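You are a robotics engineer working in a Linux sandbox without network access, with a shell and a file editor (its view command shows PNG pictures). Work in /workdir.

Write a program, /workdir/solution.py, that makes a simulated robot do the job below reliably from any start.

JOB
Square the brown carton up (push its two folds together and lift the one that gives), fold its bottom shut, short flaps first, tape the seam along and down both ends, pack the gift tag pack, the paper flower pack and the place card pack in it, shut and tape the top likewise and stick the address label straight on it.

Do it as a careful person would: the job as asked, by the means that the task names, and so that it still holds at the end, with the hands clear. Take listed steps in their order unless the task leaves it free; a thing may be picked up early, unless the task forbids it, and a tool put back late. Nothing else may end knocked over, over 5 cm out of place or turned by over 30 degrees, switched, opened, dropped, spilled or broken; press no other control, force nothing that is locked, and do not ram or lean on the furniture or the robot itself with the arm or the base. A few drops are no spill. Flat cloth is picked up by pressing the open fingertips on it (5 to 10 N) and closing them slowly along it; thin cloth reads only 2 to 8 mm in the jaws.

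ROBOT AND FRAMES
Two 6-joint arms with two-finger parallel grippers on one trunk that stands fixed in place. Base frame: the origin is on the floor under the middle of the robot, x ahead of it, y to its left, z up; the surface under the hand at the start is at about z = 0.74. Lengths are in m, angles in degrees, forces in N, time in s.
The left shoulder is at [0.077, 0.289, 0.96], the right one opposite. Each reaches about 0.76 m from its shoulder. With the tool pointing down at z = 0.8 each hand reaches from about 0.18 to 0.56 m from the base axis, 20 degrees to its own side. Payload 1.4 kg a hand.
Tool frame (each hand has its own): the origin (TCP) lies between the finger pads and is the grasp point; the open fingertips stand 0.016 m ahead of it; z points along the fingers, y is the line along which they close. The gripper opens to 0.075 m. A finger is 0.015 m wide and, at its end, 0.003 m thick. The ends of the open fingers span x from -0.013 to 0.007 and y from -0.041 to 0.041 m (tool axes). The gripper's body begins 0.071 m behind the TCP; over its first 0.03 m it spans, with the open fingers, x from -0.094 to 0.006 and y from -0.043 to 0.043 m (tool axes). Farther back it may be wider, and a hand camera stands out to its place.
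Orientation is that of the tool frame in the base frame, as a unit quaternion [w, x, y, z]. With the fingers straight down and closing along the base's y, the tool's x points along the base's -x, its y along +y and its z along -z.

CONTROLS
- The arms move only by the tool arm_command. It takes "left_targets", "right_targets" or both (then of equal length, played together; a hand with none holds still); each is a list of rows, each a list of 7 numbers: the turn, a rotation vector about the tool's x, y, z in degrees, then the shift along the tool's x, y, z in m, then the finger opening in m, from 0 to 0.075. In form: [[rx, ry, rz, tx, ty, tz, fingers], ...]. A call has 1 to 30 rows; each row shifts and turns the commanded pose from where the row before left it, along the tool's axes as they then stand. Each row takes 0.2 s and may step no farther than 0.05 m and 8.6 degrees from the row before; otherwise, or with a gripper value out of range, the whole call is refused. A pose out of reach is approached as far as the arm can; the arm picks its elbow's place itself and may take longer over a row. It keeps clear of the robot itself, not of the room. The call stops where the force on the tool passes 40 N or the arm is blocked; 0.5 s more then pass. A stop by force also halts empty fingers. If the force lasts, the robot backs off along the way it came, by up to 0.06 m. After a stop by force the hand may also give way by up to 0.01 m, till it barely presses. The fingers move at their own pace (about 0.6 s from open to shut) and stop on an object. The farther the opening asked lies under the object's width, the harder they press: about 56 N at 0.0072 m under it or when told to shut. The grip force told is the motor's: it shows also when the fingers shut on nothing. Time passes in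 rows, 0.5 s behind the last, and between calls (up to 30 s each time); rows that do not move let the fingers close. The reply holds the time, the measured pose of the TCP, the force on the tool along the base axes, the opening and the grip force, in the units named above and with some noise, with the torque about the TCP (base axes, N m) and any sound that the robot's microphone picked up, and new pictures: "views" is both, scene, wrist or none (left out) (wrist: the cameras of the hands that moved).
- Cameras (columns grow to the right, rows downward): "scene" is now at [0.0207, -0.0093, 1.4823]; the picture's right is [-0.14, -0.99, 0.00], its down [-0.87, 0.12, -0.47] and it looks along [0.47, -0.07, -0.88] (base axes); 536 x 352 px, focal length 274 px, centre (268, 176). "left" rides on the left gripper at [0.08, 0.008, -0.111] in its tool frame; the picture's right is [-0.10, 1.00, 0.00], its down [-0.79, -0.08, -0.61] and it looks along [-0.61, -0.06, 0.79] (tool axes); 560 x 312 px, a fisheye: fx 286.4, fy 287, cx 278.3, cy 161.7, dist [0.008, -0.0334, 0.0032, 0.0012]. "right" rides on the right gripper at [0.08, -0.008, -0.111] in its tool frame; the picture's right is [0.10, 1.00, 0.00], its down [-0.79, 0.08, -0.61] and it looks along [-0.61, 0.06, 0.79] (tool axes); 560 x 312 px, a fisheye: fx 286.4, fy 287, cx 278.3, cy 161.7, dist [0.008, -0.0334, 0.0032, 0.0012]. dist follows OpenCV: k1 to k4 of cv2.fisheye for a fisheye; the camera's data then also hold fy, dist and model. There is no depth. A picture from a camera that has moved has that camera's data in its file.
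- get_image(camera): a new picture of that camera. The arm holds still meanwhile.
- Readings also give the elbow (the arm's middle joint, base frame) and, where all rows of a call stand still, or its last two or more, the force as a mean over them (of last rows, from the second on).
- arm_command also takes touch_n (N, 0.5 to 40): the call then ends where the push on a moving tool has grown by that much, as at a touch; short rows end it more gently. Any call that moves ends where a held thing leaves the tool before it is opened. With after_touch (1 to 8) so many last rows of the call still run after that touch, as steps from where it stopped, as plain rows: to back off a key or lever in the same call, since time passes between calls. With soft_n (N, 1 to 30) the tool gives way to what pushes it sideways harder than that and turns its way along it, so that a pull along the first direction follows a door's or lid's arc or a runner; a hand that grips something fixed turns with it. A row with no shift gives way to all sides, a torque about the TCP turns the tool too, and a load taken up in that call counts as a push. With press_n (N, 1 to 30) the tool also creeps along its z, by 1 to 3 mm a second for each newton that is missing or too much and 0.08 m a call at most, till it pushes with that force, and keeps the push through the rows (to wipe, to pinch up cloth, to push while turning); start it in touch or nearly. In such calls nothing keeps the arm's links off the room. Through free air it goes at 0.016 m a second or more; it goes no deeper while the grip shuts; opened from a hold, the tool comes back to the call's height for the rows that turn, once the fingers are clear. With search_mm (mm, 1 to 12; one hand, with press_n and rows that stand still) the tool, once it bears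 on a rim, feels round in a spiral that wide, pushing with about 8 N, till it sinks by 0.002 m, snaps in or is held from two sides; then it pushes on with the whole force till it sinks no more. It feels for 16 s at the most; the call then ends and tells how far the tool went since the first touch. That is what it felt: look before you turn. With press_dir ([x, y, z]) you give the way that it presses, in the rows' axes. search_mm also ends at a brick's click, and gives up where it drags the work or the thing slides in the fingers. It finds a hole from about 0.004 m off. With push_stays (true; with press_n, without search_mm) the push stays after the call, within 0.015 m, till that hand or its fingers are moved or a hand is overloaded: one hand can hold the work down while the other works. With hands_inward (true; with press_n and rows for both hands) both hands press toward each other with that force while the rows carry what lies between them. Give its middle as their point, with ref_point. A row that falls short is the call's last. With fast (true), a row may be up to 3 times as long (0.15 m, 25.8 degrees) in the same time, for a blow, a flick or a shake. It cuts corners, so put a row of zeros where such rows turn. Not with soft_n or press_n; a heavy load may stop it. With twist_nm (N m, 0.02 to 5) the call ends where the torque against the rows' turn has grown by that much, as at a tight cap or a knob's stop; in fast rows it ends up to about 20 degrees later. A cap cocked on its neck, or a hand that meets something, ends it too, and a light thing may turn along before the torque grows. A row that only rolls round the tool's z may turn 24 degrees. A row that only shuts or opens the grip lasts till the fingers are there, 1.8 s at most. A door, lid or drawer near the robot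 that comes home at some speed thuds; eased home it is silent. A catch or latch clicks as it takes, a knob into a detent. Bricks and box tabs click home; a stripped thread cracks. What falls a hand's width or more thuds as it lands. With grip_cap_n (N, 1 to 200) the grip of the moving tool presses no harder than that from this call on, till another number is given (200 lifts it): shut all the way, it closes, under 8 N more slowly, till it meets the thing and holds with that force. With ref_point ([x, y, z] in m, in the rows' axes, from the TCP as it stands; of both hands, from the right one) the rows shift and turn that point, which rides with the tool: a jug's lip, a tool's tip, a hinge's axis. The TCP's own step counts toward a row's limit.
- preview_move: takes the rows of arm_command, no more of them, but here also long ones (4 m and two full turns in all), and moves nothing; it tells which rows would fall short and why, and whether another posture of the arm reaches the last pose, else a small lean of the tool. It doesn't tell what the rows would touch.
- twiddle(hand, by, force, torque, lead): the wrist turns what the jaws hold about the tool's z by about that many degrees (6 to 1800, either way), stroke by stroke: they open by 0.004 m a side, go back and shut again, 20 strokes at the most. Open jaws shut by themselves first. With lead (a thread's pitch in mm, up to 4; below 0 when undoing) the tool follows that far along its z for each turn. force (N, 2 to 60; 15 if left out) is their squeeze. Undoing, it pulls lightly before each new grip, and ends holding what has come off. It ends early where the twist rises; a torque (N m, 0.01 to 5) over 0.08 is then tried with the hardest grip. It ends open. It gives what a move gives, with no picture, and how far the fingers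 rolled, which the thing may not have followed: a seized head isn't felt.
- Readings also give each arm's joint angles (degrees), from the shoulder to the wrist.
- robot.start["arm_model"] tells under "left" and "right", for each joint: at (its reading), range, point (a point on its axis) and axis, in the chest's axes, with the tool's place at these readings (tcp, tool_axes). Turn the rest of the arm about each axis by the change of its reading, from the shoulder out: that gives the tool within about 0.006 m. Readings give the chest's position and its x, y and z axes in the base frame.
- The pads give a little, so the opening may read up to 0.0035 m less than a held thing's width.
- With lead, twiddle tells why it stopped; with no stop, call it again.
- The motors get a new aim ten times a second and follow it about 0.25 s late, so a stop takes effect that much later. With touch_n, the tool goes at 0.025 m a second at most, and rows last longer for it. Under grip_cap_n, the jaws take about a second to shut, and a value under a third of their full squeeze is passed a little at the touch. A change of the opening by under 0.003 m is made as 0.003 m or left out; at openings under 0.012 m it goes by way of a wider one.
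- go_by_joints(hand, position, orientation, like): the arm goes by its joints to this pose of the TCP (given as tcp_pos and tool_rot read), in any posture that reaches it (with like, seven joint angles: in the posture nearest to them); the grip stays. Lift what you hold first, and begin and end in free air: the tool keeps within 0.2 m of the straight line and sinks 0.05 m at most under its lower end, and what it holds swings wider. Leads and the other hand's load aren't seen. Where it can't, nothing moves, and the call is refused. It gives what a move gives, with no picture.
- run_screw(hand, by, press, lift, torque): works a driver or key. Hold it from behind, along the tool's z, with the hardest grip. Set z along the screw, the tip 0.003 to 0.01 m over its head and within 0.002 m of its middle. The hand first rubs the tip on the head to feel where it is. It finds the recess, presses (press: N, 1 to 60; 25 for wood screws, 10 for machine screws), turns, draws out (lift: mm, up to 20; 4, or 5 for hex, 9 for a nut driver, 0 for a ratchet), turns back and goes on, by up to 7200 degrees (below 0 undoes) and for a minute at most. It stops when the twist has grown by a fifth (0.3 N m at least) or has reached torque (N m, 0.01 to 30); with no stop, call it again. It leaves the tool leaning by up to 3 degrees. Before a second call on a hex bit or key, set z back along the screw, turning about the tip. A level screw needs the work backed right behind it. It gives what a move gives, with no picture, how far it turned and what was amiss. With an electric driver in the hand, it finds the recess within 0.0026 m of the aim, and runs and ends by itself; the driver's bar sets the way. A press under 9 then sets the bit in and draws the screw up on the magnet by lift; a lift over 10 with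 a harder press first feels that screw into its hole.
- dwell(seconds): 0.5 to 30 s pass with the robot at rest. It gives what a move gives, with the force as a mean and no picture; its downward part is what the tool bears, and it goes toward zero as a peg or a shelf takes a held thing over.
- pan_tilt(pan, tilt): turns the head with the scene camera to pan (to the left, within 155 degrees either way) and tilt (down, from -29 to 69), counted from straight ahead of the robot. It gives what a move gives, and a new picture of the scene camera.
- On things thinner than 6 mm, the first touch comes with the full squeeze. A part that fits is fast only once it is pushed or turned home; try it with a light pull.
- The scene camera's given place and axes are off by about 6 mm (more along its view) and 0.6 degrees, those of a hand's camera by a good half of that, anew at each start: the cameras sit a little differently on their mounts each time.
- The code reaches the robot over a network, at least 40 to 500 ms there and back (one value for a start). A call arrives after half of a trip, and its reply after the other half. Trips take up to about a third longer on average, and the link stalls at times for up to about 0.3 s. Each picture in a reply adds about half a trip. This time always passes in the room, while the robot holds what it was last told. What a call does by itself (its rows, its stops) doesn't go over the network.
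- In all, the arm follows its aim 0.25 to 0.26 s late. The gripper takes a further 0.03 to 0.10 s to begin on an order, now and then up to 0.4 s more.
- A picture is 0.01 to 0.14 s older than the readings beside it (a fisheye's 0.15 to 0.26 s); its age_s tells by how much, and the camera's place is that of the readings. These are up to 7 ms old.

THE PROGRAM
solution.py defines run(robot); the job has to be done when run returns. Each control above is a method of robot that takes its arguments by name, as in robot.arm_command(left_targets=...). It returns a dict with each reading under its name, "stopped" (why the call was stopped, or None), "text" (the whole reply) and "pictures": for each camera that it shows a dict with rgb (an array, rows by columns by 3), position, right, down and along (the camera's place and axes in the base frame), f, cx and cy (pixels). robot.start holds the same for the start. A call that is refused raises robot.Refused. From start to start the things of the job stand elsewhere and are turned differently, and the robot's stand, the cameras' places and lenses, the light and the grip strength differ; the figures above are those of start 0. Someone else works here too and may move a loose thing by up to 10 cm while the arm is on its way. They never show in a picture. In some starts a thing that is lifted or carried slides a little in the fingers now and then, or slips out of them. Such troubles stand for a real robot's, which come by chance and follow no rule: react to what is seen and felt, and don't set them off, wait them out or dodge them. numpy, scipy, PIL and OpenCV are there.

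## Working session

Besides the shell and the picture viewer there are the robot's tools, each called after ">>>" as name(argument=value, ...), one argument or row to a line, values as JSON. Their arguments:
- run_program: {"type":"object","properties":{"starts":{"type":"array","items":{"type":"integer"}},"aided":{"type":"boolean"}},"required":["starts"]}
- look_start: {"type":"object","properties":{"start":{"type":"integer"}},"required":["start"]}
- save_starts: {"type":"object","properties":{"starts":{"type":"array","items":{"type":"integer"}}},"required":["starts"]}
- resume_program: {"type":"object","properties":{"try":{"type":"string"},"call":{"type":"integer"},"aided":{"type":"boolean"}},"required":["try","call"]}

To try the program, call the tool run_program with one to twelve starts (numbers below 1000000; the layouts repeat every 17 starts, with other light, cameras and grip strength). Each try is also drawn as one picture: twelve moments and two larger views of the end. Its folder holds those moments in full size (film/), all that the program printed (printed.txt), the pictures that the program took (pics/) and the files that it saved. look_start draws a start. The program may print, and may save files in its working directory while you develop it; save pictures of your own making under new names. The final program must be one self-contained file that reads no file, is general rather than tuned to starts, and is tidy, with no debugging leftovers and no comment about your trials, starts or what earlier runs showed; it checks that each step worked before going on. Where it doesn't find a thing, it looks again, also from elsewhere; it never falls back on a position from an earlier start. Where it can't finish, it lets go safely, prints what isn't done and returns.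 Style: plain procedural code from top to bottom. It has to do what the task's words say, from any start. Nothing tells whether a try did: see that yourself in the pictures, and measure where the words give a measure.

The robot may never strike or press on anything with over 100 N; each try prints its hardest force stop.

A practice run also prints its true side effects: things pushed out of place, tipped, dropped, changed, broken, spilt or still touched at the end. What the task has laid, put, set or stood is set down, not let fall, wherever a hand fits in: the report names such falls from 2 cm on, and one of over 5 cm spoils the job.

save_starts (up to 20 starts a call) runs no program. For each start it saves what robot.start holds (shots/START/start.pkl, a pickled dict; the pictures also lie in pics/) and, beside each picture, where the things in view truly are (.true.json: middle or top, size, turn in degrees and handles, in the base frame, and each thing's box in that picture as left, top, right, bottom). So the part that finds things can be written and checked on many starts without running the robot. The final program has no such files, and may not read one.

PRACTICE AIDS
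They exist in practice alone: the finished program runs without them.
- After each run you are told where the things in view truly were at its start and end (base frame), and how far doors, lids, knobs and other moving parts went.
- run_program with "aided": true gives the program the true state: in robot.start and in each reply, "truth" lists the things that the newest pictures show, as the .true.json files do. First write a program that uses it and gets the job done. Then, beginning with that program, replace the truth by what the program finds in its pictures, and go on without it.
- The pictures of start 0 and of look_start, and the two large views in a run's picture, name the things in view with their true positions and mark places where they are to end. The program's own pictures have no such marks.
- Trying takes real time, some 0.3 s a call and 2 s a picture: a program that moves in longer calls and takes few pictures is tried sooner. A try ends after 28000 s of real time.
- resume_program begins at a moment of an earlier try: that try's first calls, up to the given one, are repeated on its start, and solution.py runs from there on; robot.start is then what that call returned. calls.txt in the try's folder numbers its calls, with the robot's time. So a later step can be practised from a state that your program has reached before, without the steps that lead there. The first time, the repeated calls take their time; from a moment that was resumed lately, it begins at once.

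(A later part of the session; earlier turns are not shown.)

```bash
cd /workdir && cat src/g_carton.py src/h_fold.py
```

```text
# ---------------------------------------------------------------- the carton, once it is squared

LENGTH, WIDTH, HEIGHT, FLAP = 0.224, 0.154, 0.091, 0.076
STANCES = {'lying': (TABLE + 0.0785, rot(Y, -90)), 'on its flaps': (TABLE + 0.1215, np.eye(3)), 'upright': (TABLE + 0.0475, np.eye(3))}


def carton_parts(v):
    """The numbers are x, y, turn and shear, then how far the upper and any lower flaps (far, near, left, right) lean inward."""
    height, axes = STANCES[S['stance']]
    across = rot(Z, v[3]) @ X
    parts = [block(NOTHING, vec(WIDTH + 0.003, LENGTH + 0.003, HEIGHT), np.column_stack([across, Y, Z]))]
    for k, angle in enumerate(v[4:]):
        up, short = (Z, -Z)[k // 4], k // 2 % 2
        hinge, along, size = ((across * WIDTH / 2, Y, LENGTH - 0.01), (Y * LENGTH / 2, across, WIDTH - 0.008))[short]
        hinge = hinge * (1, -1)[k % 2]
        way = up * cos(angle) - unit(hinge - along * (hinge @ along)) * sin(angle)
        parts.append(block(hinge + up * (HEIGHT / 2 - 0.003 * short) + way * FLAP / 2, vec(size, FLAP, 0.003),
                           np.column_stack([along, way, np.cross(along, way)])))
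    return [('brown', corners @ axes.T + Z * height) for corners in parts]


def carton_model(v):
    return placed(carton_parts(v), v)


def note_carton(v):
    note('carton', v, carton_parts(v))


def note_flaps(first, *angles):
    v = WHERE['carton'].copy()
    v[4 + first:4 + first + len(angles)] = angles
    note_carton(v)


def carton():
    """The middle of the carton's rim, and its axes: y lies along the seam."""
    v = WHERE['carton']
    return flat(v, STANCES[S['stance']][0] + HEIGHT / 2), rot(Z, v[2])


def lookout(h):
    """A pose from which the hand's camera sees the carton from the hand's own side."""
    target = flat(WHERE['carton'], STANCES[S['stance']][0] + 0.03)
    poses = []
    for azimuth, tilt, distance in ((60, 55, 0.34), (45, 58, 0.34), (75, 55, 0.34), (60, 45, 0.32), (35, 50, 0.32), (90, 50, 0.32)):
        sight = rot(Z, -SIDE[h] * azimuth) @ rot(Y, -tilt) @ DOWN
        R = sight @ rot(Y, 25)
        poses.append((target - sight[:, 2] * distance - R @ CAMERA, R, []))
    return max(poses, key=lambda goal: min(3, leeway(ik(h, *goal[:2])), room_gap(h, ik(h, *goal[:2]), 0.075) * 100))


def watch(flaps=3, turns=(-8, 0, 8)):
    """Looks at the carton with all three cameras and notes how it stands; flaps is how unsure their angles are."""
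    for _ in range(3):
        travel(grip=0.075, **{h: lookout(h) for h in HANDS})
        pics = [look(camera) for camera in ('scene',) + HANDS]
        before, fits = WHERE['carton'], []
        spread = np.r_[0.01, 0.01, 5, 2, np.broadcast_to(flaps, len(before) - 4)]
        for pic, reach in zip([None] + pics, (0, 0.13, 0.04, 0.04)):
            guess = before if pic is None else search(pic, carton_model, before, reach, turns)[0]
            fits.append(fit(pics, carton_model, guess, spread, (12, 12, 8, 5, 3, 3)))
            v, share, _ = max(fits, key=lambda f: f[1])
            if share > (0.55 if pic is None else 0.45):
                break
        S['seen'] = ('carton', len(fits), round(float(share), 2))
        if share > 0.36:
            note_carton(v)
            if np.linalg.norm(v[:2] - before[:2]) < 0.06:
                return pics
        else:
            travel(**AWAY)
            v, match = search(look('scene'), carton_model, before, 0.16, np.arange(-90, 90, 10))
            if match > 0.25:
                note_carton(v)
    raise Trouble('the carton does not look as it should')


def has_moved(name, model):
    """Tells from a picture of the scene whether a thing has left its place, and notes the new one."""
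    pic = look('scene')
    here = search(pic, model, WHERE[name], 0.003, (0,))[1]
    v, match = search(pic, model, WHERE[name], 0.13, (-20, -10, 0, 10, 20))
    S['seen'] = (name, round(float(here), 2), round(float(match), 2))
    if match < here + 0.04 or np.linalg.norm(v[:2] - WHERE[name][:2]) < 0.009:
        return False
    note(name, v, carton_parts(v) if name == 'carton' else None)
    return True


def approach(goal, *stage, grip=0.0, hands=HANDS):
    """Brings the hands to goal(h, *stage) beside the carton, and makes sure that it is still there."""
    for _ in range(3):
        travel(grip=grip, **{h: goal(h, *stage) for h in hands})
        if not has_moved('carton', carton_model):
            return
        watch()
    raise Trouble('the carton does not stay in its place')


def working_spot(y=-0.17, wanted=0.155):
    """Where the carton can be worked on, near this y and with its middle about that far from the other things."""
    spots = np.array([(x, y, 0.76) for x in np.arange(0.41, 0.451, 0.01) for y in np.arange(-0.26, -0.165, 0.01)])
    room = np.min([outside(spots, box) for name in (*PACKS, 'feeder') for box in ROOM.get(name, ())], 0)
    usual = vec(0.43 + 0.15 * (WHERE['carton'][0] - 0.43), y, 0.76)
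    return flat(spots[np.argmax(3 * np.minimum(room, wanted) - np.linalg.norm((spots - usual) * (2, 1, 1), axis=1))])


# ---------------------------------------------------------------- squaring the carton and folding its flaps

def squaring_place():
    """The nearest place for the flat carton where both hands can work on it."""
    v = WHERE['flat carton']
    return vec(np.clip(v[0], 0.41, 0.44), v[1], np.clip(v[2], -4, 4))


def line_up():
    """Slides the flat carton under two fingertips to where it can be squared."""
    def goal(h, v, z, down=0.0, drag=NOTHING):
        s = SIDE[h]
        return tip(flat(v, z) + rot(Z, v[2]) @ Y * s * 0.12, rot(X, -s * 20) @ rot(Y, -12) @ DOWN, drag - Z * down)
    for _ in range(3):
        v, wanted = WHERE['flat carton'], squaring_place()
        if np.all(np.abs(wanted - v) < (0.02, 0.02, 6)):
            return
        travel(grip=0.0, **{h: goal(h, v, 0.8) for h in HANDS})
        if not has_moved('flat carton', model_of('flat carton')):
            drag = {h: 3 * unit(goal(h, wanted, 0)[0] - goal(h, v, 0)[0]) for h in HANDS}
            both(goal, [(v, 0.765)], step=0.018)
            both(goal, [(v, 0.749), (v, 0.749, 4), (v, 0.749, 8)], step=0.008)
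            go(**{h: [goal(h, v + (wanted - v) * t, 0.749, 8, drag[h]) for t in (0.1, 0.4, 0.7, 1)] for h in HANDS}, step=0.012)
            both(goal, [(wanted, 0.749), (wanted, 0.8)], step=0.02)
            note('flat carton', wanted)
        find_flat_carton()
    raise Trouble('the flat carton does not slide')


def find_flat_carton():
    travel(**{h: (flat(WHERE['flat carton'], 0.92) + vec(-0.07, SIDE[h] * 0.3, 0), rot(Y, -20) @ DOWN, []) for h in HANDS})
    if not locate('flat carton', [look('scene')], WHERE['flat carton'], 0.13, np.arange(-36, 37, 6)):
        find_again('flat carton')
        note('flat carton', np.r_[WHERE['flat carton'][:2], wrap(WHERE['flat carton'][2], 180)])


def reach_folds(goal):
    """Brings the hands to goal(h) over the flat carton's folds, and makes sure that it is still there."""
    for _ in range(3):
        travel(grip=0.0, **{h: goal(h) for h in HANDS})
        if not has_moved('flat carton', model_of('flat carton')):
            return
        find_flat_carton()
        line_up()
    raise Trouble('the flat carton does not stay in its place')


def ease_creases(height, push):
    """Pushes the folds together and lifts the right one half way, once. Tells whether it gave.

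    A flat carton gives only to a push along the plane between its layers. So the left fingers' corner rests on the table,
    and the right fingers' corner is set at this height above it."""
    corner = {h: vec(0.006, -SIDE[h] * 0.003, 0.016) for h in HANDS}
    level = dict.fromkeys(HANDS, TABLE)

    def goal(h, out, up=None, angle=2.0, force=0.0):
        v, s = WHERE['flat carton'], SIDE[h]
        W = rot(Z, v[2])
        R = W @ rot(X, -s * 22) @ rot(Y, -20) @ DOWN
        if h == 'left':
            y, z = 0.185 + max(out, 0.006), 0.002 if up is None else up
        else:
            y, z = -0.035 - 0.15 * cos(angle) - out, 0.15 * (sin(angle) - sin(2)) + (height if up is None else up)
        at = flat(v, level[h] + z) + W @ Y * (y - s * 0.0003 * force)
        return at - R @ corner[h], R, [(W @ vec(0, -s * force, -0.12 * force * (s > 0)), corner[h])]

    def place(h):
        return pose(h)[0] + pose(h)[1] @ corner[h]

    def span():
        return np.linalg.norm(place('left') - place('right'))
    reach_folds(lambda h: goal(h, 0.014, 0.045))
    both(goal, [(0.014, 0.014)], step=0.016)
    both(goal, [(0.014, -0.005)], step=0.0065)
    table = {h: place(h)[2] + 0.28 * (place(h)[2] - TABLE + 0.005) - 0.0022 for h in HANDS}
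    level.update(table)
    both(goal, [(0.014, 0.012), (0.007, 0.012), (0.007,)], step=0.007)
    level['right'] += table['right'] + height - place('right')[2]
    both(goal, [(-0.008,), (-0.008, None, 2, 5)], step=0.005)
    gave = False
    if span() > 0.353:
        both(goal, [(-0.006, None, *w) for w in ((2, push), (8, push), (14, push - 2), (22, 12), (32, 8), (46, 5))], step=0.01)
        gave = 0.33 < span() < 0.355
        if gave:
            call('dwell', seconds=3)
        both(goal, [(-0.006, None, angle, 4) for angle in (32, 18, 6)], step=0.016)
    both(goal, [(0.016, 0.013), (0.016, 0.05)], step=0.016)
    return gave


def square():
    """Pushes the flat carton's folds together, lifts the right one and folds it well over, since it springs back."""
    def at(y, z):
        v = WHERE['flat carton']
        return flat(v, z) + rot(Z, v[2]) @ Y * (0.185 + y)

    def hand(y, z, lean, fy=0, fz=0):
        W = rot(Z, WHERE['flat carton'][2])
        return tip(at(y, z), W @ rot(X, lean) @ rot(Y, -20) @ DOWN, W @ vec(0, fy, fz))

    def lifter(angle, lean, fy, fz, shift=0.0, deep=0.012):
        return hand(shift - 0.213 - 0.152 * cos(angle) + deep * sin(lean) - 0.004 * cos(lean),
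                    0.744 + 0.152 * sin(angle) - deep * cos(lean) - 0.004 * sin(lean), lean, fy, fz)
    for height, push in ((0.0105, 19), (0.009, 22), (0.012, 22), (0.0105, 24), (0.0075, 24)):
        line_up()
        if ease_creases(height, push):
            break
        find_flat_carton()
    else:
        raise Trouble('neither fold of the carton gives')
    reach_folds(lambda h: hand(0.012, 0.79, -20) if h == 'left' else hand(-0.385, 0.79, 3))
    go(left=[hand(0.012, 0.753, -20)], right=[hand(-0.385, 0.753, 3)], step=0.02)
    go(left=[hand(0.01, 0.744, -20), hand(0.005, 0.743, -20, -3, -3), hand(0.005, 0.743, -20, -12, -6)],
       right=[hand(-0.383, 0.744, 3), hand(-0.374, 0.744, 3, 3), hand(-0.367, 0.744, 3, 14, -1)], step=0.007)
    go(left=[hand(0.005, z, -20, fy, fz) for z, fy, fz in ((0.743, -12, -6), (0.743, -10, -6), (0.744, -6, -4), (0.745, -3, -2),
                                                           (0.747, -2, 0), (0.752, -2, 0), (0.76, -2, 0))],
       right=[lifter(9, 3, 14, -1, deep=0.008)] + [lifter(*w, -1) for w in ((16, 3, 12), (30, 0, 8), (45, -5, 4), (60, -15, 3),
                                                                             (72, -22, 3), (84, -30, 3))], step=0.012)
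    shift = -0.055
    go(left=[hand(0.005 + shift, 0.76, -25, -3), hand(0.007 + shift, 0.756, -35, -1)],
       right=[lifter(84, -30, 2, -1, shift), lifter(98, -40, 3, -8, shift)], step=0.012)
    go(left=[hand(0.02 + shift, 0.82, -25), hand(0.06 + shift, 0.89, -25), hand(0.16, 0.94, -25)])
    go(right=[lifter(angle, -35, 1, -4, shift) for angle in (115, 128, 138)], step=0.012)
    call('dwell', seconds=11)
    go(right=[lifter(angle, -30, 0, -1, shift) for angle in (120, 105, 90)] + [hand(-0.25 + shift, 0.91, -25), hand(-0.3 + shift, 0.94, -10)], step=0.015)
    S['stance'] = 'lying'
    note_carton(np.r_[at(shift - 0.111, 0)[:2], WHERE['flat carton'][2], np.zeros(9)])
    del ROOM['flat carton']
    watch()


def stand_up():
    """Pinches the upper flap that faces the robot and stands the carton on its far end, at the working spot."""
    def pinch(hinge, heading, slope, back=0.0):
        F = rot(Z, heading) @ rot(Y, slope)
        z = F @ rot(Z, -10) @ X
        return hinge - F[:, 0] * (0.052 + back), frame(z, np.cross(-F[:, 2], z)), []

    def before(h, lower, back):
        W = rot(Z, WHERE['carton'][2])
        return pinch(flat(WHERE['carton'], 0.894) - W @ (X * HEIGHT / 2 + lower * vec(0.012, 0, 0.022)), WHERE['carton'][2], 35, back)

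    def tipped(angle, slope, lift=0.0, back=0.0):
        return pinch(S['spot'] + vec(-0.075, 0, TABLE + lift) + rot(Y, angle) @ vec(-HEIGHT - (0.004 if taped else FLAP), 0, 0.15), 0, slope, back)
    taped = len(WHERE['carton']) == 8
    S['spot'] = working_spot(-0.21, 0.2) if taped else working_spot()
    travel(left=AWAY['left'])
    approach(before, 0.3, 0.07, grip=0.07, hands=['right'])
    go(right=[before('right', 1, 0.04), before('right', 1, 0)], step=0.02)
    go(right=[before('right', 0, 0)], grip=0.0, hold=3, step=0.01)
    if gap('right') < 0.001:
        raise Trouble('the flap is not in the fingers')
    halfway = flat((carton()[0] + S['spot']) / 2, 0.935 if taped else 0.96) - X * 0.022
    go(right=[pinch(halfway, WHERE['carton'][2] / 2, 60), tipped(68, 75, 0.02)], step=0.016)
    go(right=[tipped(68, 75), tipped(78, 76), tipped(90, 76)], step=0.012)
    fingers('right', 0.05)
    go(right=[tipped(90, 65, back=0.055)], step=0.02)
    S['stance'] = 'upright' if taped else 'on its flaps'
    note_carton(np.r_[S['spot'][:2], 0, WHERE['carton'][3:]])
    watch(flaps=5)


RAMPS = {'left': rot(X, -45) @ rot(Y, -35) @ rot(Z, -90) @ DOWN, 'right': rot(X, 46) @ rot(Y, -4) @ DOWN}


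def spread_long_flaps():
    """Bends the long flaps outward, out of the short ones' way, by pressing the fingers' slopes on their edges."""
    def goal(h, angle, out=0, down=0, up=0.0):
        (rim, W), s = carton(), SIDE[h]
        return tip(rim + W @ vec(-s * (0.051 + FLAP * sin(angle)), s * 0.02, FLAP * cos(angle) - 0.012 + up), W @ RAMPS[h], W @ vec(-s * out, 0, -down))
    approach(goal, 0, 0, 0, 0.045)
    both(goal, [(0, 0, 0, 0.005), (0, 1, 1), (10, 2.5, 5), (20, 3, 6), (28, 3, 6)], step=0.008, hold=10)
    both(goal, [(10,), (0,), (0, 0, 0, 0.05)], step=0.015)
    note_flaps(0, -12, -12)


def spread_short_flaps():
    """Bends the short flaps outward, out of the hand's way."""
    def goal(h, angle, out=0, down=0, up=0.0):
        (rim, W), s = carton(), SIDE[h]
        return tip(rim + W @ vec(0, s * (0.087 + FLAP * sin(angle)), FLAP * cos(angle) - 0.02 + up),
                   W @ rot(X, -s * 45) @ rot(Z, -s * 90) @ DOWN, W @ vec(0, s * out, -down))
    approach(goal, 0, 0, 0, 0.05)
    both(goal, [(0, 0, 0, 0.005), (0, 1, 1), (10, 2, 3), (25, 2, 4), (45, 2, 4)], step=0.01, hold=10)
    both(goal, [(20,), (0,), (0, 0, 0, 0.05)], step=0.02)
    note_flaps(2, -24, -24)


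def fold_short_flaps():
    """Folds the short flaps far into the carton and holds them there, so that they spring back to about level."""
    def goal(h, angle, radius=0.058, out=0.0, force=0.0):
        (rim, W), s = carton(), SIDE[h]
        return tip(rim + W @ (vec(0, s * 0.108, -0.004) + rot(X, s * angle) @ vec(0, s * (0.004 + out), radius)),
                   W @ rot(Y, -12) @ rot(X, -s * np.interp(angle, (0, 90, 150), (48, 37, 26))) @ rot(Z, -s * 90) @ DOWN,
                   W @ rot(X, s * angle) @ Y * -s * force)
    approach(goal, 0, 0.11, 0.06)
    both(goal, [(0, 0.045, 0.06), (0, 0.05, 0.03)], step=0.02)
    both(goal, [(0, 0.05)] + [(angle, 0.058, 0, 3.5) for angle in range(15, 151, 15)], step=0.01)
    call('dwell', seconds=6)
    deep = max(fingertips(h)[2] for h in HANDS) < carton()[0][2] - 0.035
    both(goal, [(110,), (90,), (70,), (50,), (20, 0.1, 0.03)], step=0.015)
    note_flaps(2, 88, 88)
    return deep


def fold_long_flaps():
    """Folds the long flaps shut and holds them there. They spring back to about 50 degrees."""
    def goal(h, angle, inward=0, down=0, up=0.0):
        (rim, W), s = carton(), SIDE[h]
        u = FLAP * sin(angle) - 0.025
        v = max(FLAP * cos(angle) - 0.008, u * cos(angle) / max(sin(angle), 1e-3) + 0.003)
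        return tip(rim + W @ vec(s * (FLAP - u), s * 0.035, v + up), W @ RAMPS[h], W @ vec(-s * inward, 0, -down))
    lean = min(0, WHERE['carton'][4:6].mean())
    approach(goal, lean, 0, 0, 0.035)
    both(goal, [(lean, 0, 0, 0.005), (lean, 1, 1), (10, 2.5, 6), (20, 3, 8)], step=0.008)
    both(goal, [(32, 3, 8), (45, 2, 7), (60, 1, 7), (75, 0.5, 7), (90, 0, 8)], step=0.01)
    call('dwell', seconds=8)
    shut = max(fingertips(h)[2] for h in HANDS) < carton()[0][2] + 0.018
    both(goal, [(75,), (60,), (50,), (45, 0, 0, 0.04)], step=0.015)
    note_flaps(0, 52, 52)
    return shut
```

```bash
cd /workdir && cat src/i_tape.py src/j_pack.py src/k_run.py
```

```text
# ---------------------------------------------------------------- the tape gun

HANDLE, ROLL = vec(-0.195, 0.033, -0.007), vec(-0.108, 0.0575, 0)
TAPING_GRIP = (HANDLE, frame(-Z, X))


def gun_goal(roller, axes, force=None, weight=4.0):
    """The right hand's goal that has the gun's roller at a place, pushing with that force."""
    at, R = S['gun grip']
    return roller + axes @ at, axes @ R, [(f, (point - at) @ R) for f, point in ((force, NOTHING), (Z * weight, ROLL)) if np.any(f)]


def lying(v, up=0.0):
    return flat(v, GUN_HEIGHT + up), rot(Z, v[2])


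def parking_place():
    """A place for the gun, clear of the flat carton, where the hand can take it in the grip for taping."""
    carton_room = [(flat(v, GUN_HEIGHT), rot(Z, v[2]), vec(0.122, 0.186, 0.1)) for v in (WHERE['flat carton'], squaring_place())]
    for y in np.arange(-0.585, -0.72, -0.01):
        heading = math.degrees(math.atan2(y + 0.3, 0.32)) + 78
        G = rot(Z, heading)
        roller = vec(0.38, y, GUN_HEIGHT) - G @ HANDLE
        if all(outside(roller + G @ ROLL, box) > 0.115 and outside(roller, box) > 0.06 for box in carton_room):
            break
    return vec(*roller[:2], heading)


def carrying_grip(places):
    """The most upright grip on the handle with which the hand reaches the gun at these places."""
    grips = [(vec(-0.215, 0.033, -0.005), rot(Y, -lean) @ DOWN) for lean in (0, 10, 20, 30, 38)]
    return max(grips, key=lambda grip: min(3, *(leeway(ik('right', o + G @ grip[0], G @ grip[1])) for o, G in (lying(v, 0.04) for v in places))))


def take_gun(carry_to=None):
    """Takes the gun in the grip for taping, or in one to carry it to a place."""
    def goal(up, weight=0.0):
        S['gun grip'] = TAPING_GRIP if carry_to is None else carrying_grip([WHERE['gun'], carry_to])
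        return gun_goal(*lying(WHERE['gun'], up), weight=weight)
    for _ in range(5):
        if not reach_over('right', 'gun', goal(0.13)):
            continue
        go(right=[goal(0.05), goal(0)], step=0.025, grip=0.06)
        fingers('right', 0.0)
        if 0.017 < gap('right') < 0.027:
            del ROOM['gun']
            go(right=[goal(0.04, weight=4)], step=0.02)
            return
        fingers('right', 0.06)
        go(right=[goal(0.1)])
    raise Trouble('the tape gun cannot be gripped')


def lay_gun(v):
    go(right=[gun_goal(*lying(v, 0.04))], step=0.035)
    go(right=[gun_goal(*lying(v, 0.008)), gun_goal(*lying(v), weight=0)], step=0.014)
    fingers('right', 0.06)
    go(right=[gun_goal(*lying(v, 0.09), weight=0)])
    note('gun', v)


def holding_seam(up, down=0.0):
    """The left hand's goal with a fingertip on each long flap, near the seam's left end."""
    rim, W = carton()
    return tip(rim + W @ Y * 0.07 + Z * up, W @ rot(X, -48) @ rot(Z, -90) @ DOWN, -Z * down)


def backing(out=0.0, up=0.0, force=0.0):
    """The left hand's goal with its fingertips on the left end wall."""
    rim, W = carton()
    return tip(rim + W @ vec(0, 0.117 + out, up - 0.03), W @ rot(Y, -12) @ rot(X, -40) @ DOWN, -W @ Y * force)


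def roller():
    """Where the gun's roller is, and the gun's axes."""
    (p, R), (at, G) = pose('right'), S['gun grip']
    return p - R @ G.T @ at, R @ G.T


def swing_gun(to, axes):
    start, first = roller()
    v = rotvec(first.T @ axes)
    go(right=[gun_goal(start + (to - start) * t, first @ turn(v * t)) for t in np.linspace(0.1, 1, 10)], step=0.04)


def tape_half():
    """Holds the long flaps shut and tapes the seam from beyond its middle to the right end and down that wall."""
    def roll(*stages, step=0.01, **other):
        go(right=[gun_goal(rim + W @ vec(drift[0], y, z), axes, W @ vec(0, *force)) for y, z, force in stages], step=step, **other)
        at = (roller()[0] - rim) @ W
        S['seen'] = (stages[-1][:2], at)
        trace()
        return at

    def steer(*stages, **options):
        drift[0] -= roll(*stages, **options)[0]
    approach(lambda h: holding_seam(0.08), grip=0.052, hands=['left'])
    go(left=[holding_seam(*w) for w in ((0.04, 2), (0.02, 8), (0.003, 13))], step=0.012)
    rim, W = carton()
    axes, drift = frame(-W @ X, W @ vec(0, 0.105, -1)), [0.0]
    top, end = 0.0155, -0.126
    take_gun()
    parked = WHERE['gun']
    swing_gun(rim + W @ vec(0, -0.22, 0.055), axes)
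    steer((-0.02, 0.05, (0, 0)), step=0.03)
    for _ in range(3):
        z = roll((0, top - 0.016, (0, 0)))[2]
        S['gun grip'] = (S['gun grip'][0] - Z @ axes * (top - z), S['gun grip'][1])
        if z > top - 0.01:
            break
    steer((0, top, (0, -7)), (0.03, top, (0, -7)))
    steer((-0.04, top, (-1.5, -7)))
    steer((-0.1, top, (-1.5, -7)))
    go(left=[holding_seam(0.012), holding_seam(0.035), backing(0.02, 0.055), backing(0.014)], grip=0.0, step=0.025)
    roll((-0.112, top, (0, -6)), (-0.124, top - 0.006, (0, -2.5)), (-0.132, -0.008, (0, -0.5)), left=[backing()])
    for z, down in ((-0.016, 0), (-0.058, 1), (-0.008, -1)):
        roll((end, z, (7.5, -down)), left=[backing(force=7)], step=0.008)
    roll((end - 0.012, -0.008, (0, 0)), (-0.23, 0.055, (0, 0)), left=[backing(0.004), backing(0.03, 0.06)], step=0.025)
    swing_gun(*lying(parked, 0.045))
    S['gun grip'] = TAPING_GRIP
    lay_gun(parked)
    note_flaps(0, 90, 90)


def tape_shows(pics, points, across):
    """The share of these points of the carton where the pictures show tape: they are warmer in colour than the card to their sides."""
    rim, W = carton()
    more = []
    for pic in pics:
        pixels = project(pic, rim + (points[:, None] + np.outer((-0.046, -0.038, -0.006, 0.006, 0.038, 0.046), X)) @ W.T)
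        warm, free = sample(pic['warm'], pixels), sample(pic['free'], pixels).min(1) > 0.99
        facing = (pic['at'] - rim - points @ W.T) @ W @ across > 0.06
        more.append(np.where(free & facing, warm[:, 2:4].mean(1) - np.median(warm[:, [0, 1, 4, 5]], axis=1), -1))
    S['seen'] = np.max(more, 0)
    return np.mean(np.max(more, 0) > 0.1)


def half_is_taped():
    pics = watch()
    top = tape_shows(pics, np.outer(np.linspace(0.01, -0.105, 12), Y) + Z * 0.003, Z)
    print('top', (S['seen'] * 100).round().astype(int))
    wall = tape_shows(pics, np.outer(np.linspace(-0.008, -0.04, 5), Z) - Y * 0.114, -Y)
    print('wall', (S['seen'] * 100).round().astype(int))
    return top > 0.9 and wall > 0.9


def trace():
    pass


# ---------------------------------------------------------------- turning the carton

def aimed(azimuth, tilt, roll=0):
    """The tool's axes when it leans from straight down toward a heading; unrolled, its camera is underneath."""
    return rot(Z, azimuth) @ rot(Y, -tilt) @ rot(Z, roll) @ DOWN


def finger_stands_out(R, way, depth):
    """How far the shut fingers reach from their tips in a level direction, within that height above the tips."""
    ends = np.array([(x, y, 0) for x in (-0.009, 0.006) for y in (-0.003, 0.003)])
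    roots = np.array([(x, y, -0.087) for x in (-0.095, 0.006) for y in (-0.026, 0.026)])
    points = np.vstack([ends + (roots - ends) * t for t in np.linspace(0, 1, 30)]) @ R.T
    return (points[points[:, 2] <= depth] @ way).max()


def push_round(contact, normal, wanted):
    """Turns the carton to the wanted heading with two fingertips on opposite walls, and brings it to the working spot."""
    def goal(h, t, out=0.0, up=0.0):
        (rim, _), s = carton(), SIDE[h]
        W = rot(Z, WHERE['carton'][2] + wrap(wanted - WHERE['carton'][2], 360) * t)
        outward = W @ normal * s
        R = aimed(-62, 48) if h == 'left' else aimed(65, 40)
        at = rim + flat(S['spot'] - rim) * t + W @ contact * s + Z * (up - 0.02)
        return tip(at + outward * (finger_stands_out(R, -outward, 0.022) + out), R)
    approach(goal, 0, 0.016, 0.05)
    both(goal, [(0, 0.016), (0,)], step=0.015)
    both(goal, [(t,) for t in np.linspace(0.1, 1, 10)], step=0.018)
    both(goal, [(1, 0.018), (1, 0.022, 0.065)], step=0.02)
    note_carton(np.r_[S['spot'][:2], wanted, WHERE['carton'][3:]])
    return watch(flaps=2, turns=(-16, -8, 0, 8, 16))


def rename_ends():
    """Counts the carton's ends the other way round."""
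    v = WHERE['carton'].copy()
    v[2] = wrap(v[2] + 180)
    v[4:] = v[4:].reshape(-1, 2)[:, ::-1].ravel()
    note_carton(v)


def straighten():
    """Turns the carton till its seam runs from left to right."""
    for _ in range(4):
        heading = WHERE['carton'][2]
        if abs(heading) < 7:
            return
        if abs(heading) > 40:
            push_round(vec(math.copysign(0.052, heading), 0.114, 0), Y, 0)
        else:
            push_round(vec(-0.079, math.copysign(0.082, heading), 0) * math.copysign(1, heading), -X * math.copysign(1, heading), 0)
    raise Trouble('the carton does not turn')


def half_turn():
    for _ in range(3):
        push_round(vec(-0.079, 0.082, 0), -X, -102)
        if WHERE['carton'][2] < -85:
            rename_ends()
            return straighten()
    raise Trouble('the carton does not turn')


def tip_over():
    """Clasps the carton's end walls near the robot and lifts it, so that it swings over and lies with its open end to the robot."""
    def goal(h, angle, x, z, out=0.0, force=0.0):
        v, s = WHERE['carton'], SIDE[h]
        W = rot(Z, v[2] * (1 - angle / 90))
        R = rot(Y, angle - 55) @ rot(X, -58) @ rot(Z, 20) if h == 'left' else rot(Y, 0.55 * angle - 70) @ rot(X, 42) @ rot(Z, -45)
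        return tip(flat(v) + (lies - flat(v)) * angle / 90 + W @ vec(x, s * (0.117 + out), z), R @ DOWN, force * (0.1 * Z - s * W @ Y))
    lies = vec(0.425, S['spot'][1], 0)
    approach(goal, 0, -0.055, 0.87, 0.035)
    both(goal, [(0, -0.055, 0.838, 0.012)], step=0.02)
    both(goal, [(0, -0.055, 0.838, 0, 1), (0, -0.055, 0.838, 0, 10)], step=0.008)
    both(goal, [(*w, 0, 10) for w in ((15, -0.045, 0.87), (30, -0.03, 0.894), (45, -0.02, 0.909), (65, -0.01, 0.915), (90, 0, 0.908))], step=0.012)
    both(goal, [(90, -0.008, 0.885, 0, 10), (90, -0.023, 0.871, 0, 10)], step=0.008)
    both(goal, [(90, -0.023, 0.874), (90, -0.023, 0.874, 0.02), (60, -0.03, 0.92, 0.04)], step=0.015)
    S['stance'] = 'lying'
    note_carton(np.r_[lies[:2], 0, -WHERE['carton'][3], np.zeros(4)])
    watch(flaps=5)


# ---------------------------------------------------------------- packing

FLOOR = 0.008
# Per pack: its place across the carton, its turn, how far the hand leans away from the wall, and the height that it lies on.
# All of them stay near the middle, where the short flaps pass over them.
BERTHS = {'gift tag pack': (0.036, 90, 16, FLOOR), 'paper flower pack': (-0.025, 90, -6, FLOOR), 'place card pack': (-0.022, 0, 0, FLOOR + 0.034)}


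def pack_goal(name, v, up=0.0):
    """The right hand's goal at a pack; v is where the pack lies, turned as the hand is."""
    return flat(v, TABLE + PACKS[name][1][2] - 0.003 + up), rot(Z, v[2]) @ DOWN, []


def ease(h, goal, opening, name):
    """How well a hand gets to a goal at a thing: the least of its joints' leeway (degrees) and its room (mm)."""
    q = ik(h, *goal[:2])
    return leeway(q) if leeway(q) < 0 else min(leeway(q), 1000 * room_gap(h, q, opening, but=[name]) + 6)


def best_grip(name, v):
    """How well the right hand takes a pack at a place, and with which turn against it."""
    return max((ease('right', pack_goal(name, v + (0, 0, half), 0.012), 0.07, name), half) for half in (0, 180))


def slide(name):
    """Slides a pack under the left fingertips to where the right hand can take it."""
    def goal(v, up, force=NOTHING):
        return tip(flat(v, TABLE + PACKS[name][1][2] + up), R, force)

    def worth(to):
        corners = np.vstack([placed(SHAPES[name], start + (to - start) * t)[0][1] for t in np.linspace(0.2, 1, 9)])
        room = min(outside(corners, box).min() for other in ROOM if other != name for box in ROOM[other])
        return min(12, best_grip(name, to)[0]) + 400 * min(0, room - 0.012) - 15 * np.linalg.norm(to - start)
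    start = WHERE[name]
    to = max((vec(x, y, start[2]) for x in np.arange(max(0.26, S['table edge'] + 0.035), 0.47, 0.02) for y in np.arange(-0.08, 0.15, 0.02)), key=worth)
    R = max((rot(Y, -lean) @ rot(Z, heading) @ DOWN for lean in (0, 12, 24) for heading in range(-180, 180, 30)),
            key=lambda R: min(15, *(ease('left', tip(flat(v, 0.78), R), 0.02, name) for v in (start, to))) - 10 * R[0, 2])
    travel(right=AWAY['right'])
    if reach_over('left', name, goal(start, 0.075)):
        drag = 3 * unit(flat(to - WHERE[name]) + 1e-6 * X) - 11 * Z
        go(left=[goal(WHERE[name], 0.012)], grip=0.02, step=0.02)
        go(left=[goal(WHERE[name], 0), goal(WHERE[name], 0, -5 * Z), goal(WHERE[name], 0, -11 * Z)], step=0.007)
        go(left=[goal(WHERE[name] + (to - WHERE[name]) * 0.05, 0, drag), goal(to, 0, drag)], step=0.016)
        go(left=[goal(to, 0.003, flat(drag) / 2), goal(to, 0.05)], step=0.02)
        note(name, to)
    travel(left=AWAY['left'])


def holds_pack():
    return 0.04 < gap('right') < 0.064


def take_pack(name, half):
    """Tells whether the right hand has taken the pack up."""
    def goal(up):
        return pack_goal(name, WHERE[name] + (0, 0, half), up)
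    if not reach_over('right', name, goal(0.08)):
        return False
    go(right=[goal(0.035), goal(0.008), goal(0)], grip=0.072, step=0.02)
    fingers('right', 0.0, hold=4, squeeze=8)
    if not holds_pack():
        fingers('right', 0.075)
    go(right=[goal(0.05)], step=0.02)
    if holds_pack():
        S['load']['right'] = np.array([(x, 0, 0.012, 0.028) for x in (-0.025, 0, 0.025)])
        del ROOM[name]
    return holds_pack()


def let_go(h, opening):
    fingers(h, opening)
    S['load'][h] = np.zeros((0, 4))


def put_in(name):
    """Sets the pack in the right hand down in the carton."""
    def goal(x, up, lean):
        rim, W = carton()
        z = TABLE + level + (PACKS[name][1][2] - 0.003) * cos(lean) + 0.028 * sin(abs(lean)) + up
        return flat(rim + W @ X * x, z), W @ rot(Y, -lean) @ rot(Z, -heading) @ DOWN, []
    x, heading, lean, level = BERTHS[name]
    over = goal(0 if heading else x, 0.17 - level, 15)
    travel(right=over)
    if holds_pack():
        go(right=[goal(0.3 * x if heading else x, 0.075 - level, 0.7 * lean), goal(x, 0.012, lean)], step=0.025)
        go(right=[goal(x, 0, lean)], step=0.008)
    let_go('right', 0.066)
    go(right=[goal(x - 0.03 * sin(lean), 0.03, lean), goal(0.3 * x if heading else x, 0.08 - level, 0.7 * lean), over], step=0.025)


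def pack(name):
    for _ in range(7):
        well, half = best_grip(name, WHERE[name])
        if well < 2:
            slide(name)
        elif take_pack(name, half):
            return put_in(name)
    raise Trouble('the %s cannot be taken' % name)


# ---------------------------------------------------------------- the label

def pinching(heading, slope, skew):
    """The left hand's axes when it holds the label by one end, and that points toward a heading."""
    return rot(Z, heading) @ rot(Y, slope) @ rot(Z, skew) @ frame(X, Y)


def take_label():
    def goal(back, up=0.0):
        v = WHERE['feeder']
        return tip(flat(v, 0.815 + up) - rot(Z, v[2]) @ X * (0.068 + back), pinching(v[2], 30, S['skew']))
    for _ in range(4):
        for S['skew'] in (0, -10, -20, -30):
            if leeway(ik('left', *goal(0)[:2])) > 12:
                break
        views = viewpoints('left', flat(WHERE['feeder'], 0.81), 0.2, 0.28, 40)
        view = views[np.linalg.norm(views - ik('left', *goal(0.05, 0.03)[:2]), axis=1).argmin()]
        if reach_over('left', 'feeder', (*fk('left', view), [])):
            travel(grip=0.03, left=goal(0.052, 0.03))
            go(left=[goal(0)], step=0.015)
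            fingers('left', 0.0)
            go(left=[goal(0.02, 0.01), goal(0.05, 0.04)], step=0.01)
            go(left=[goal(0.06, 0.09)], step=0.02)
            S['load']['left'] = np.array([(0, 0, z, 0.035) for z in (0.035, 0.075)])
            return
    raise Trouble('the label cannot be taken')


def stick_label():
    """Lays the label on the near half of the top, its free end first, and presses it on."""
    def holder(y, up):
        rim, W = carton()
        return tip(rim + W @ vec(-0.031, y, 0.004 + up), pinching(WHERE['carton'][2] - 90, 20, S['skew']))

    def presser(y, up, down=0.0):
        rim, W = carton()
        return tip(rim + W @ vec(-0.031, y, 0.004 + up), W @ rot(X, 8) @ rot(Z, -90) @ DOWN, -Z * down)

    def dabs(*places):
        go(right=[goal for y in places for goal in (presser(y, 0.008), presser(y, 0, 1), presser(y, 0, 6), presser(y, 0.008))], step=0.012)
    travel(grip=0.036, right=presser(-0.1, 0.05))
    travel(left=holder(0.03, 0.075))
    go(left=[holder(0.03, 0.032), holder(0.0335, 0.016), holder(0.035, 0.006)], step=0.008)
    go(right=[presser(-0.04, 0.025)], step=0.02)
    dabs(-0.04, -0.02)
    go(right=[presser(0, 0.008), presser(0, 0, 1), presser(0, 0, 6)], step=0.012)
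    let_go('left', 0.012)
    go(left=[holder(0.065, 0.006), holder(0.1, 0.03), holder(0.17, 0.06)], step=0.01)
    go(right=[presser(0, 0.008)], step=0.012)
    dabs(0.02, 0.04)
    go(right=[presser(0.02, 0.06)], step=0.02)


# ---------------------------------------------------------------- the job

def close_end():
    """Folds the upper end shut, short flaps first, and tapes it."""
    print('deep', fold_short_flaps())
    watch()
    print('shut', fold_long_flaps())
    watch(flaps=np.r_[8, 8, np.full(len(WHERE['carton']) - 6, 3)])
    tape_half()
    print(half_is_taped())
    S['spot'] = working_spot()
    half_turn()
    tape_half()
    print(half_is_taped())


def run(robot):
    begin(robot)
    get_ready()
    park = parking_place()
    take_gun(park)
    home = WHERE['gun']
    lay_gun(park)
    square()
    stand_up()
    spread_long_flaps()
    watch(flaps=[8, 8] + [3] * 6)
    close_end()
    tip_over()
    stand_up()
    spread_long_flaps()
    watch(flaps=[8, 8, 3, 3])
    spread_short_flaps()
    watch(flaps=[3, 3, 8, 8])
    travel(left=AWAY['left'])
    for name in PACKS:
        pack(name)
        look('right')
        packs_now()
    watch()
    close_end()
    take_label()
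    stick_label()
    watch()
    label_now('end')
    take_gun(home)
    lay_gun(home)
    travel(**AWAY)
```

```bash
cd /workdir && ls; ls dev; cat dev/mk.sh; cat dev/common.py; cat dev/diag.py | head -120; cat dev/r6.py
```

```text
__pycache__
bak
dev
pics
runs
shots
solution.py
src
start0
b.sh
c1.py
c2.py
c3.py
cam.py
common.py
diag.py
dq.py
dry.py
dv.py
e1.py
e2.py
e3.py
e4.py
e5.py
e6.py
e7.py
ed.py
f1.py
f2.py
f3.py
f4.py
geo.py
job.py
kin.py
l1.py
lay.pkl
lay.py
lg.py
lib0.py
mk.sh
mont.py
mot.py
off.py
p1.py
p2.py
p3.py
p4.py
p5.py
proxy.py
q1.py
q2.py
q3.py
q4.py
r1.py
r2.py
r3.py
r4.py
r5.py
r6.py
s1.py
s2.py
s3.py
s4.py
s5.py
sph.py
sv.py
t1.py
t2.py
t3.py
t4.py
t5.py
v.py
y_dev.py
z_dev.py
#!/bin/bash
# mk.sh [X.py] [RUNDIR CALL]: dev build; mk.sh final: clean build
cd /workdir
if [ "$1" = final ]; then cat src/?_*.py > solution.py; python3 -m py_compile solution.py && date; exit; fi
cat src/?_*.py dev/y_dev.py dev/diag.py dev/common.py > solution.py; [ -n "$1" ] && [ "$1" != - ] && cat dev/$1 >> solution.py
python3 - "$2" "$3" >> solution.py <<'PY'
import sys,glob,pickle,base64
if sys.argv[1]:
    call=int(sys.argv[2])
    f=open(glob.glob('/workdir/runs/%s*'%sys.argv[1])[0]+'/state.pkl','rb'); st=None
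    while True:
        try: n,*s=pickle.load(f)
        except EOFError: break
        if n==call: st=s
    assert st is not None
    print('\nRESUME_CALL=%d\nRESUME=%r'%(call,base64.b64encode(pickle.dumps(st))))
else: print('\nRESUME_CALL=0\nRESUME=None')
PY
cat dev/z_dev.py >> solution.py; python3 -m py_compile solution.py && date


def resync():
    S['told'] = {h: joints(h) for h in HANDS}
    S['aim'] = {h: (*pose(h), []) for h in HANDS}


def packs_now():
    rim, W = carton()
    print('#%d' % S['robot'].n, [(n[:2], ((vec(*t['centre']) - flat(rim, TABLE)) @ W * 1000).round().astype(int).tolist(), t['yaw'], t['tilt']) for n, t in TRUTH.items() if 'pack' in n], S['sounds'])
    S['sounds'].clear()


def trace():
    st, at = S['seen']
    print(*(at * 1000).round().astype(int), ''.join(w[0] for w in S['sounds']), end='|')
    S['sounds'].clear()


def label_now(tag):
    t = TRUTH['address label']; rim, W = carton()
    print('#%d' % S['robot'].n, tag, ((vec(*t['centre']) - rim) @ W * 1000).round(), t['yaw'], t['tilt'], t['foot_top_z'], 'carton', TRUTH['brown carton']['yaw'], S['sounds'])
    S['sounds'].clear()


VERBOSE = LOUD = False


def cmp_carton(tag):
    T = TRUTH; c = T['brown carton']; v = WHERE['carton']
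    a = [t['now'] if 'back' not in n else 180 - t['now'] for n, t in T.items() if n.endswith('wall')]
    fl = ' '.join(sorted(['%s%s%.0f' % (n.split()[2][0], n.split()[3][0].upper(), t['now']) for n, t in T.items() if 'flap' in n], key=lambda s: s[1] + s[0]))
    if S['stance'] == 'lying':
        m = flat(c['centre']) + rot(Z, c['yaw']) @ X * 0.076 * cos(a[0])
    else:
        m = flat(c['centre']) + rot(Z, c['yaw']) @ Y * (0.0755 if c['centre'][2] > 0.83 else -0.0755)
    print('#%d t%.0f %s err %s %.1f sh %.1f/%.1f fl %s | %s %s' % (S['robot'].n, S['reply']['t'], tag, ((v[:2] - m[:2]) * 1000).round().astype(int), wrap(v[2] - c['yaw'] - 90, 180), v[3], a[0] - 90, v[4:].round().astype(int), fl, S['seen'][1:]), v[:3].round(3)) if VERBOSE else print('#%d t%.0f %s err %s %.1f sh %.1f %s' % (S['robot'].n, S['reply']['t'], tag, ((v[:2] - m[:2]) * 1000).round().astype(int), wrap(v[2] - c['yaw'] - 90, 180), a[0] - 90, S['seen'][1:]), v[:3].round(3))


def cmp_thing(name):
    v = WHERE[name]
    if name == 'gun':
        t = TRUTH['blue tape gun']; m = flat(t['centre']) + rot(Z, t['yaw']) @ vec(0.141, -0.05, 0); d = wrap(v[2] - t['yaw'])
    elif name == 'flat carton':
        t = TRUTH['brown carton']; m = flat(t['centre']) - rot(Z, t['yaw'] + 90) @ Y * 0.075; d = wrap(v[2] - t['yaw'] - 90)
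    elif name == 'feeder':
        t = TRUTH['address label']; m = flat(t['centre']) + rot(Z, t['yaw'] + 90) @ X * 0.033; d = wrap(v[2] - t['yaw'] - 90)
    else:
        t = TRUTH[name]; m = vec(*t['centre']); d = wrap(v[2] - t['yaw'], 180)
    print('#%d %s err %s %.1f' % (S['robot'].n, name[:6], ((v[:2] - m[:2]) * 1000).round().astype(int), d), np.round(S['seen'][1:], 2), v.round(3))


_watch, _reach_over, _has_moved, _ffc = watch, reach_over, has_moved, find_flat_carton


def watch(*a, **k):
    import sys
    try:
        return _watch(*a, **k)
    finally:
        if 'brown carton' in TRUTH and (LOUD or S['seen'][1] > 1 or S['seen'][2] < 0.45): cmp_carton(sys._getframe(1).f_code.co_name)


def reach_over(h, name, hover):
    r = _reach_over(h, name, hover)
    if TRUTH and (LOUD or not r): cmp_thing(name)
    return r


def find_flat_carton():
    _ffc()
    if TRUTH and LOUD: cmp_thing('flat carton')


def has_moved(*a):
    r = _has_moved(*a)
    if r or S['seen'][1] < 0.3: print('has_moved', r, S['seen'])
    return r


_look = look
def look(c):
    import sys
    p = _look(c)
    if sys._getframe(1).f_code.co_name == 'stick_label':
        label_now(c)
    return p


def run(robot):
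    begin(robot)
    resync()
    S['sounds'].clear()
    S['spot'] = working_spot()
    half_turn()
    tape_half()
    watch()
    take_label()
    look('scene'); label_now('taken')
    stick_label()
    watch(); label_now('end')
```

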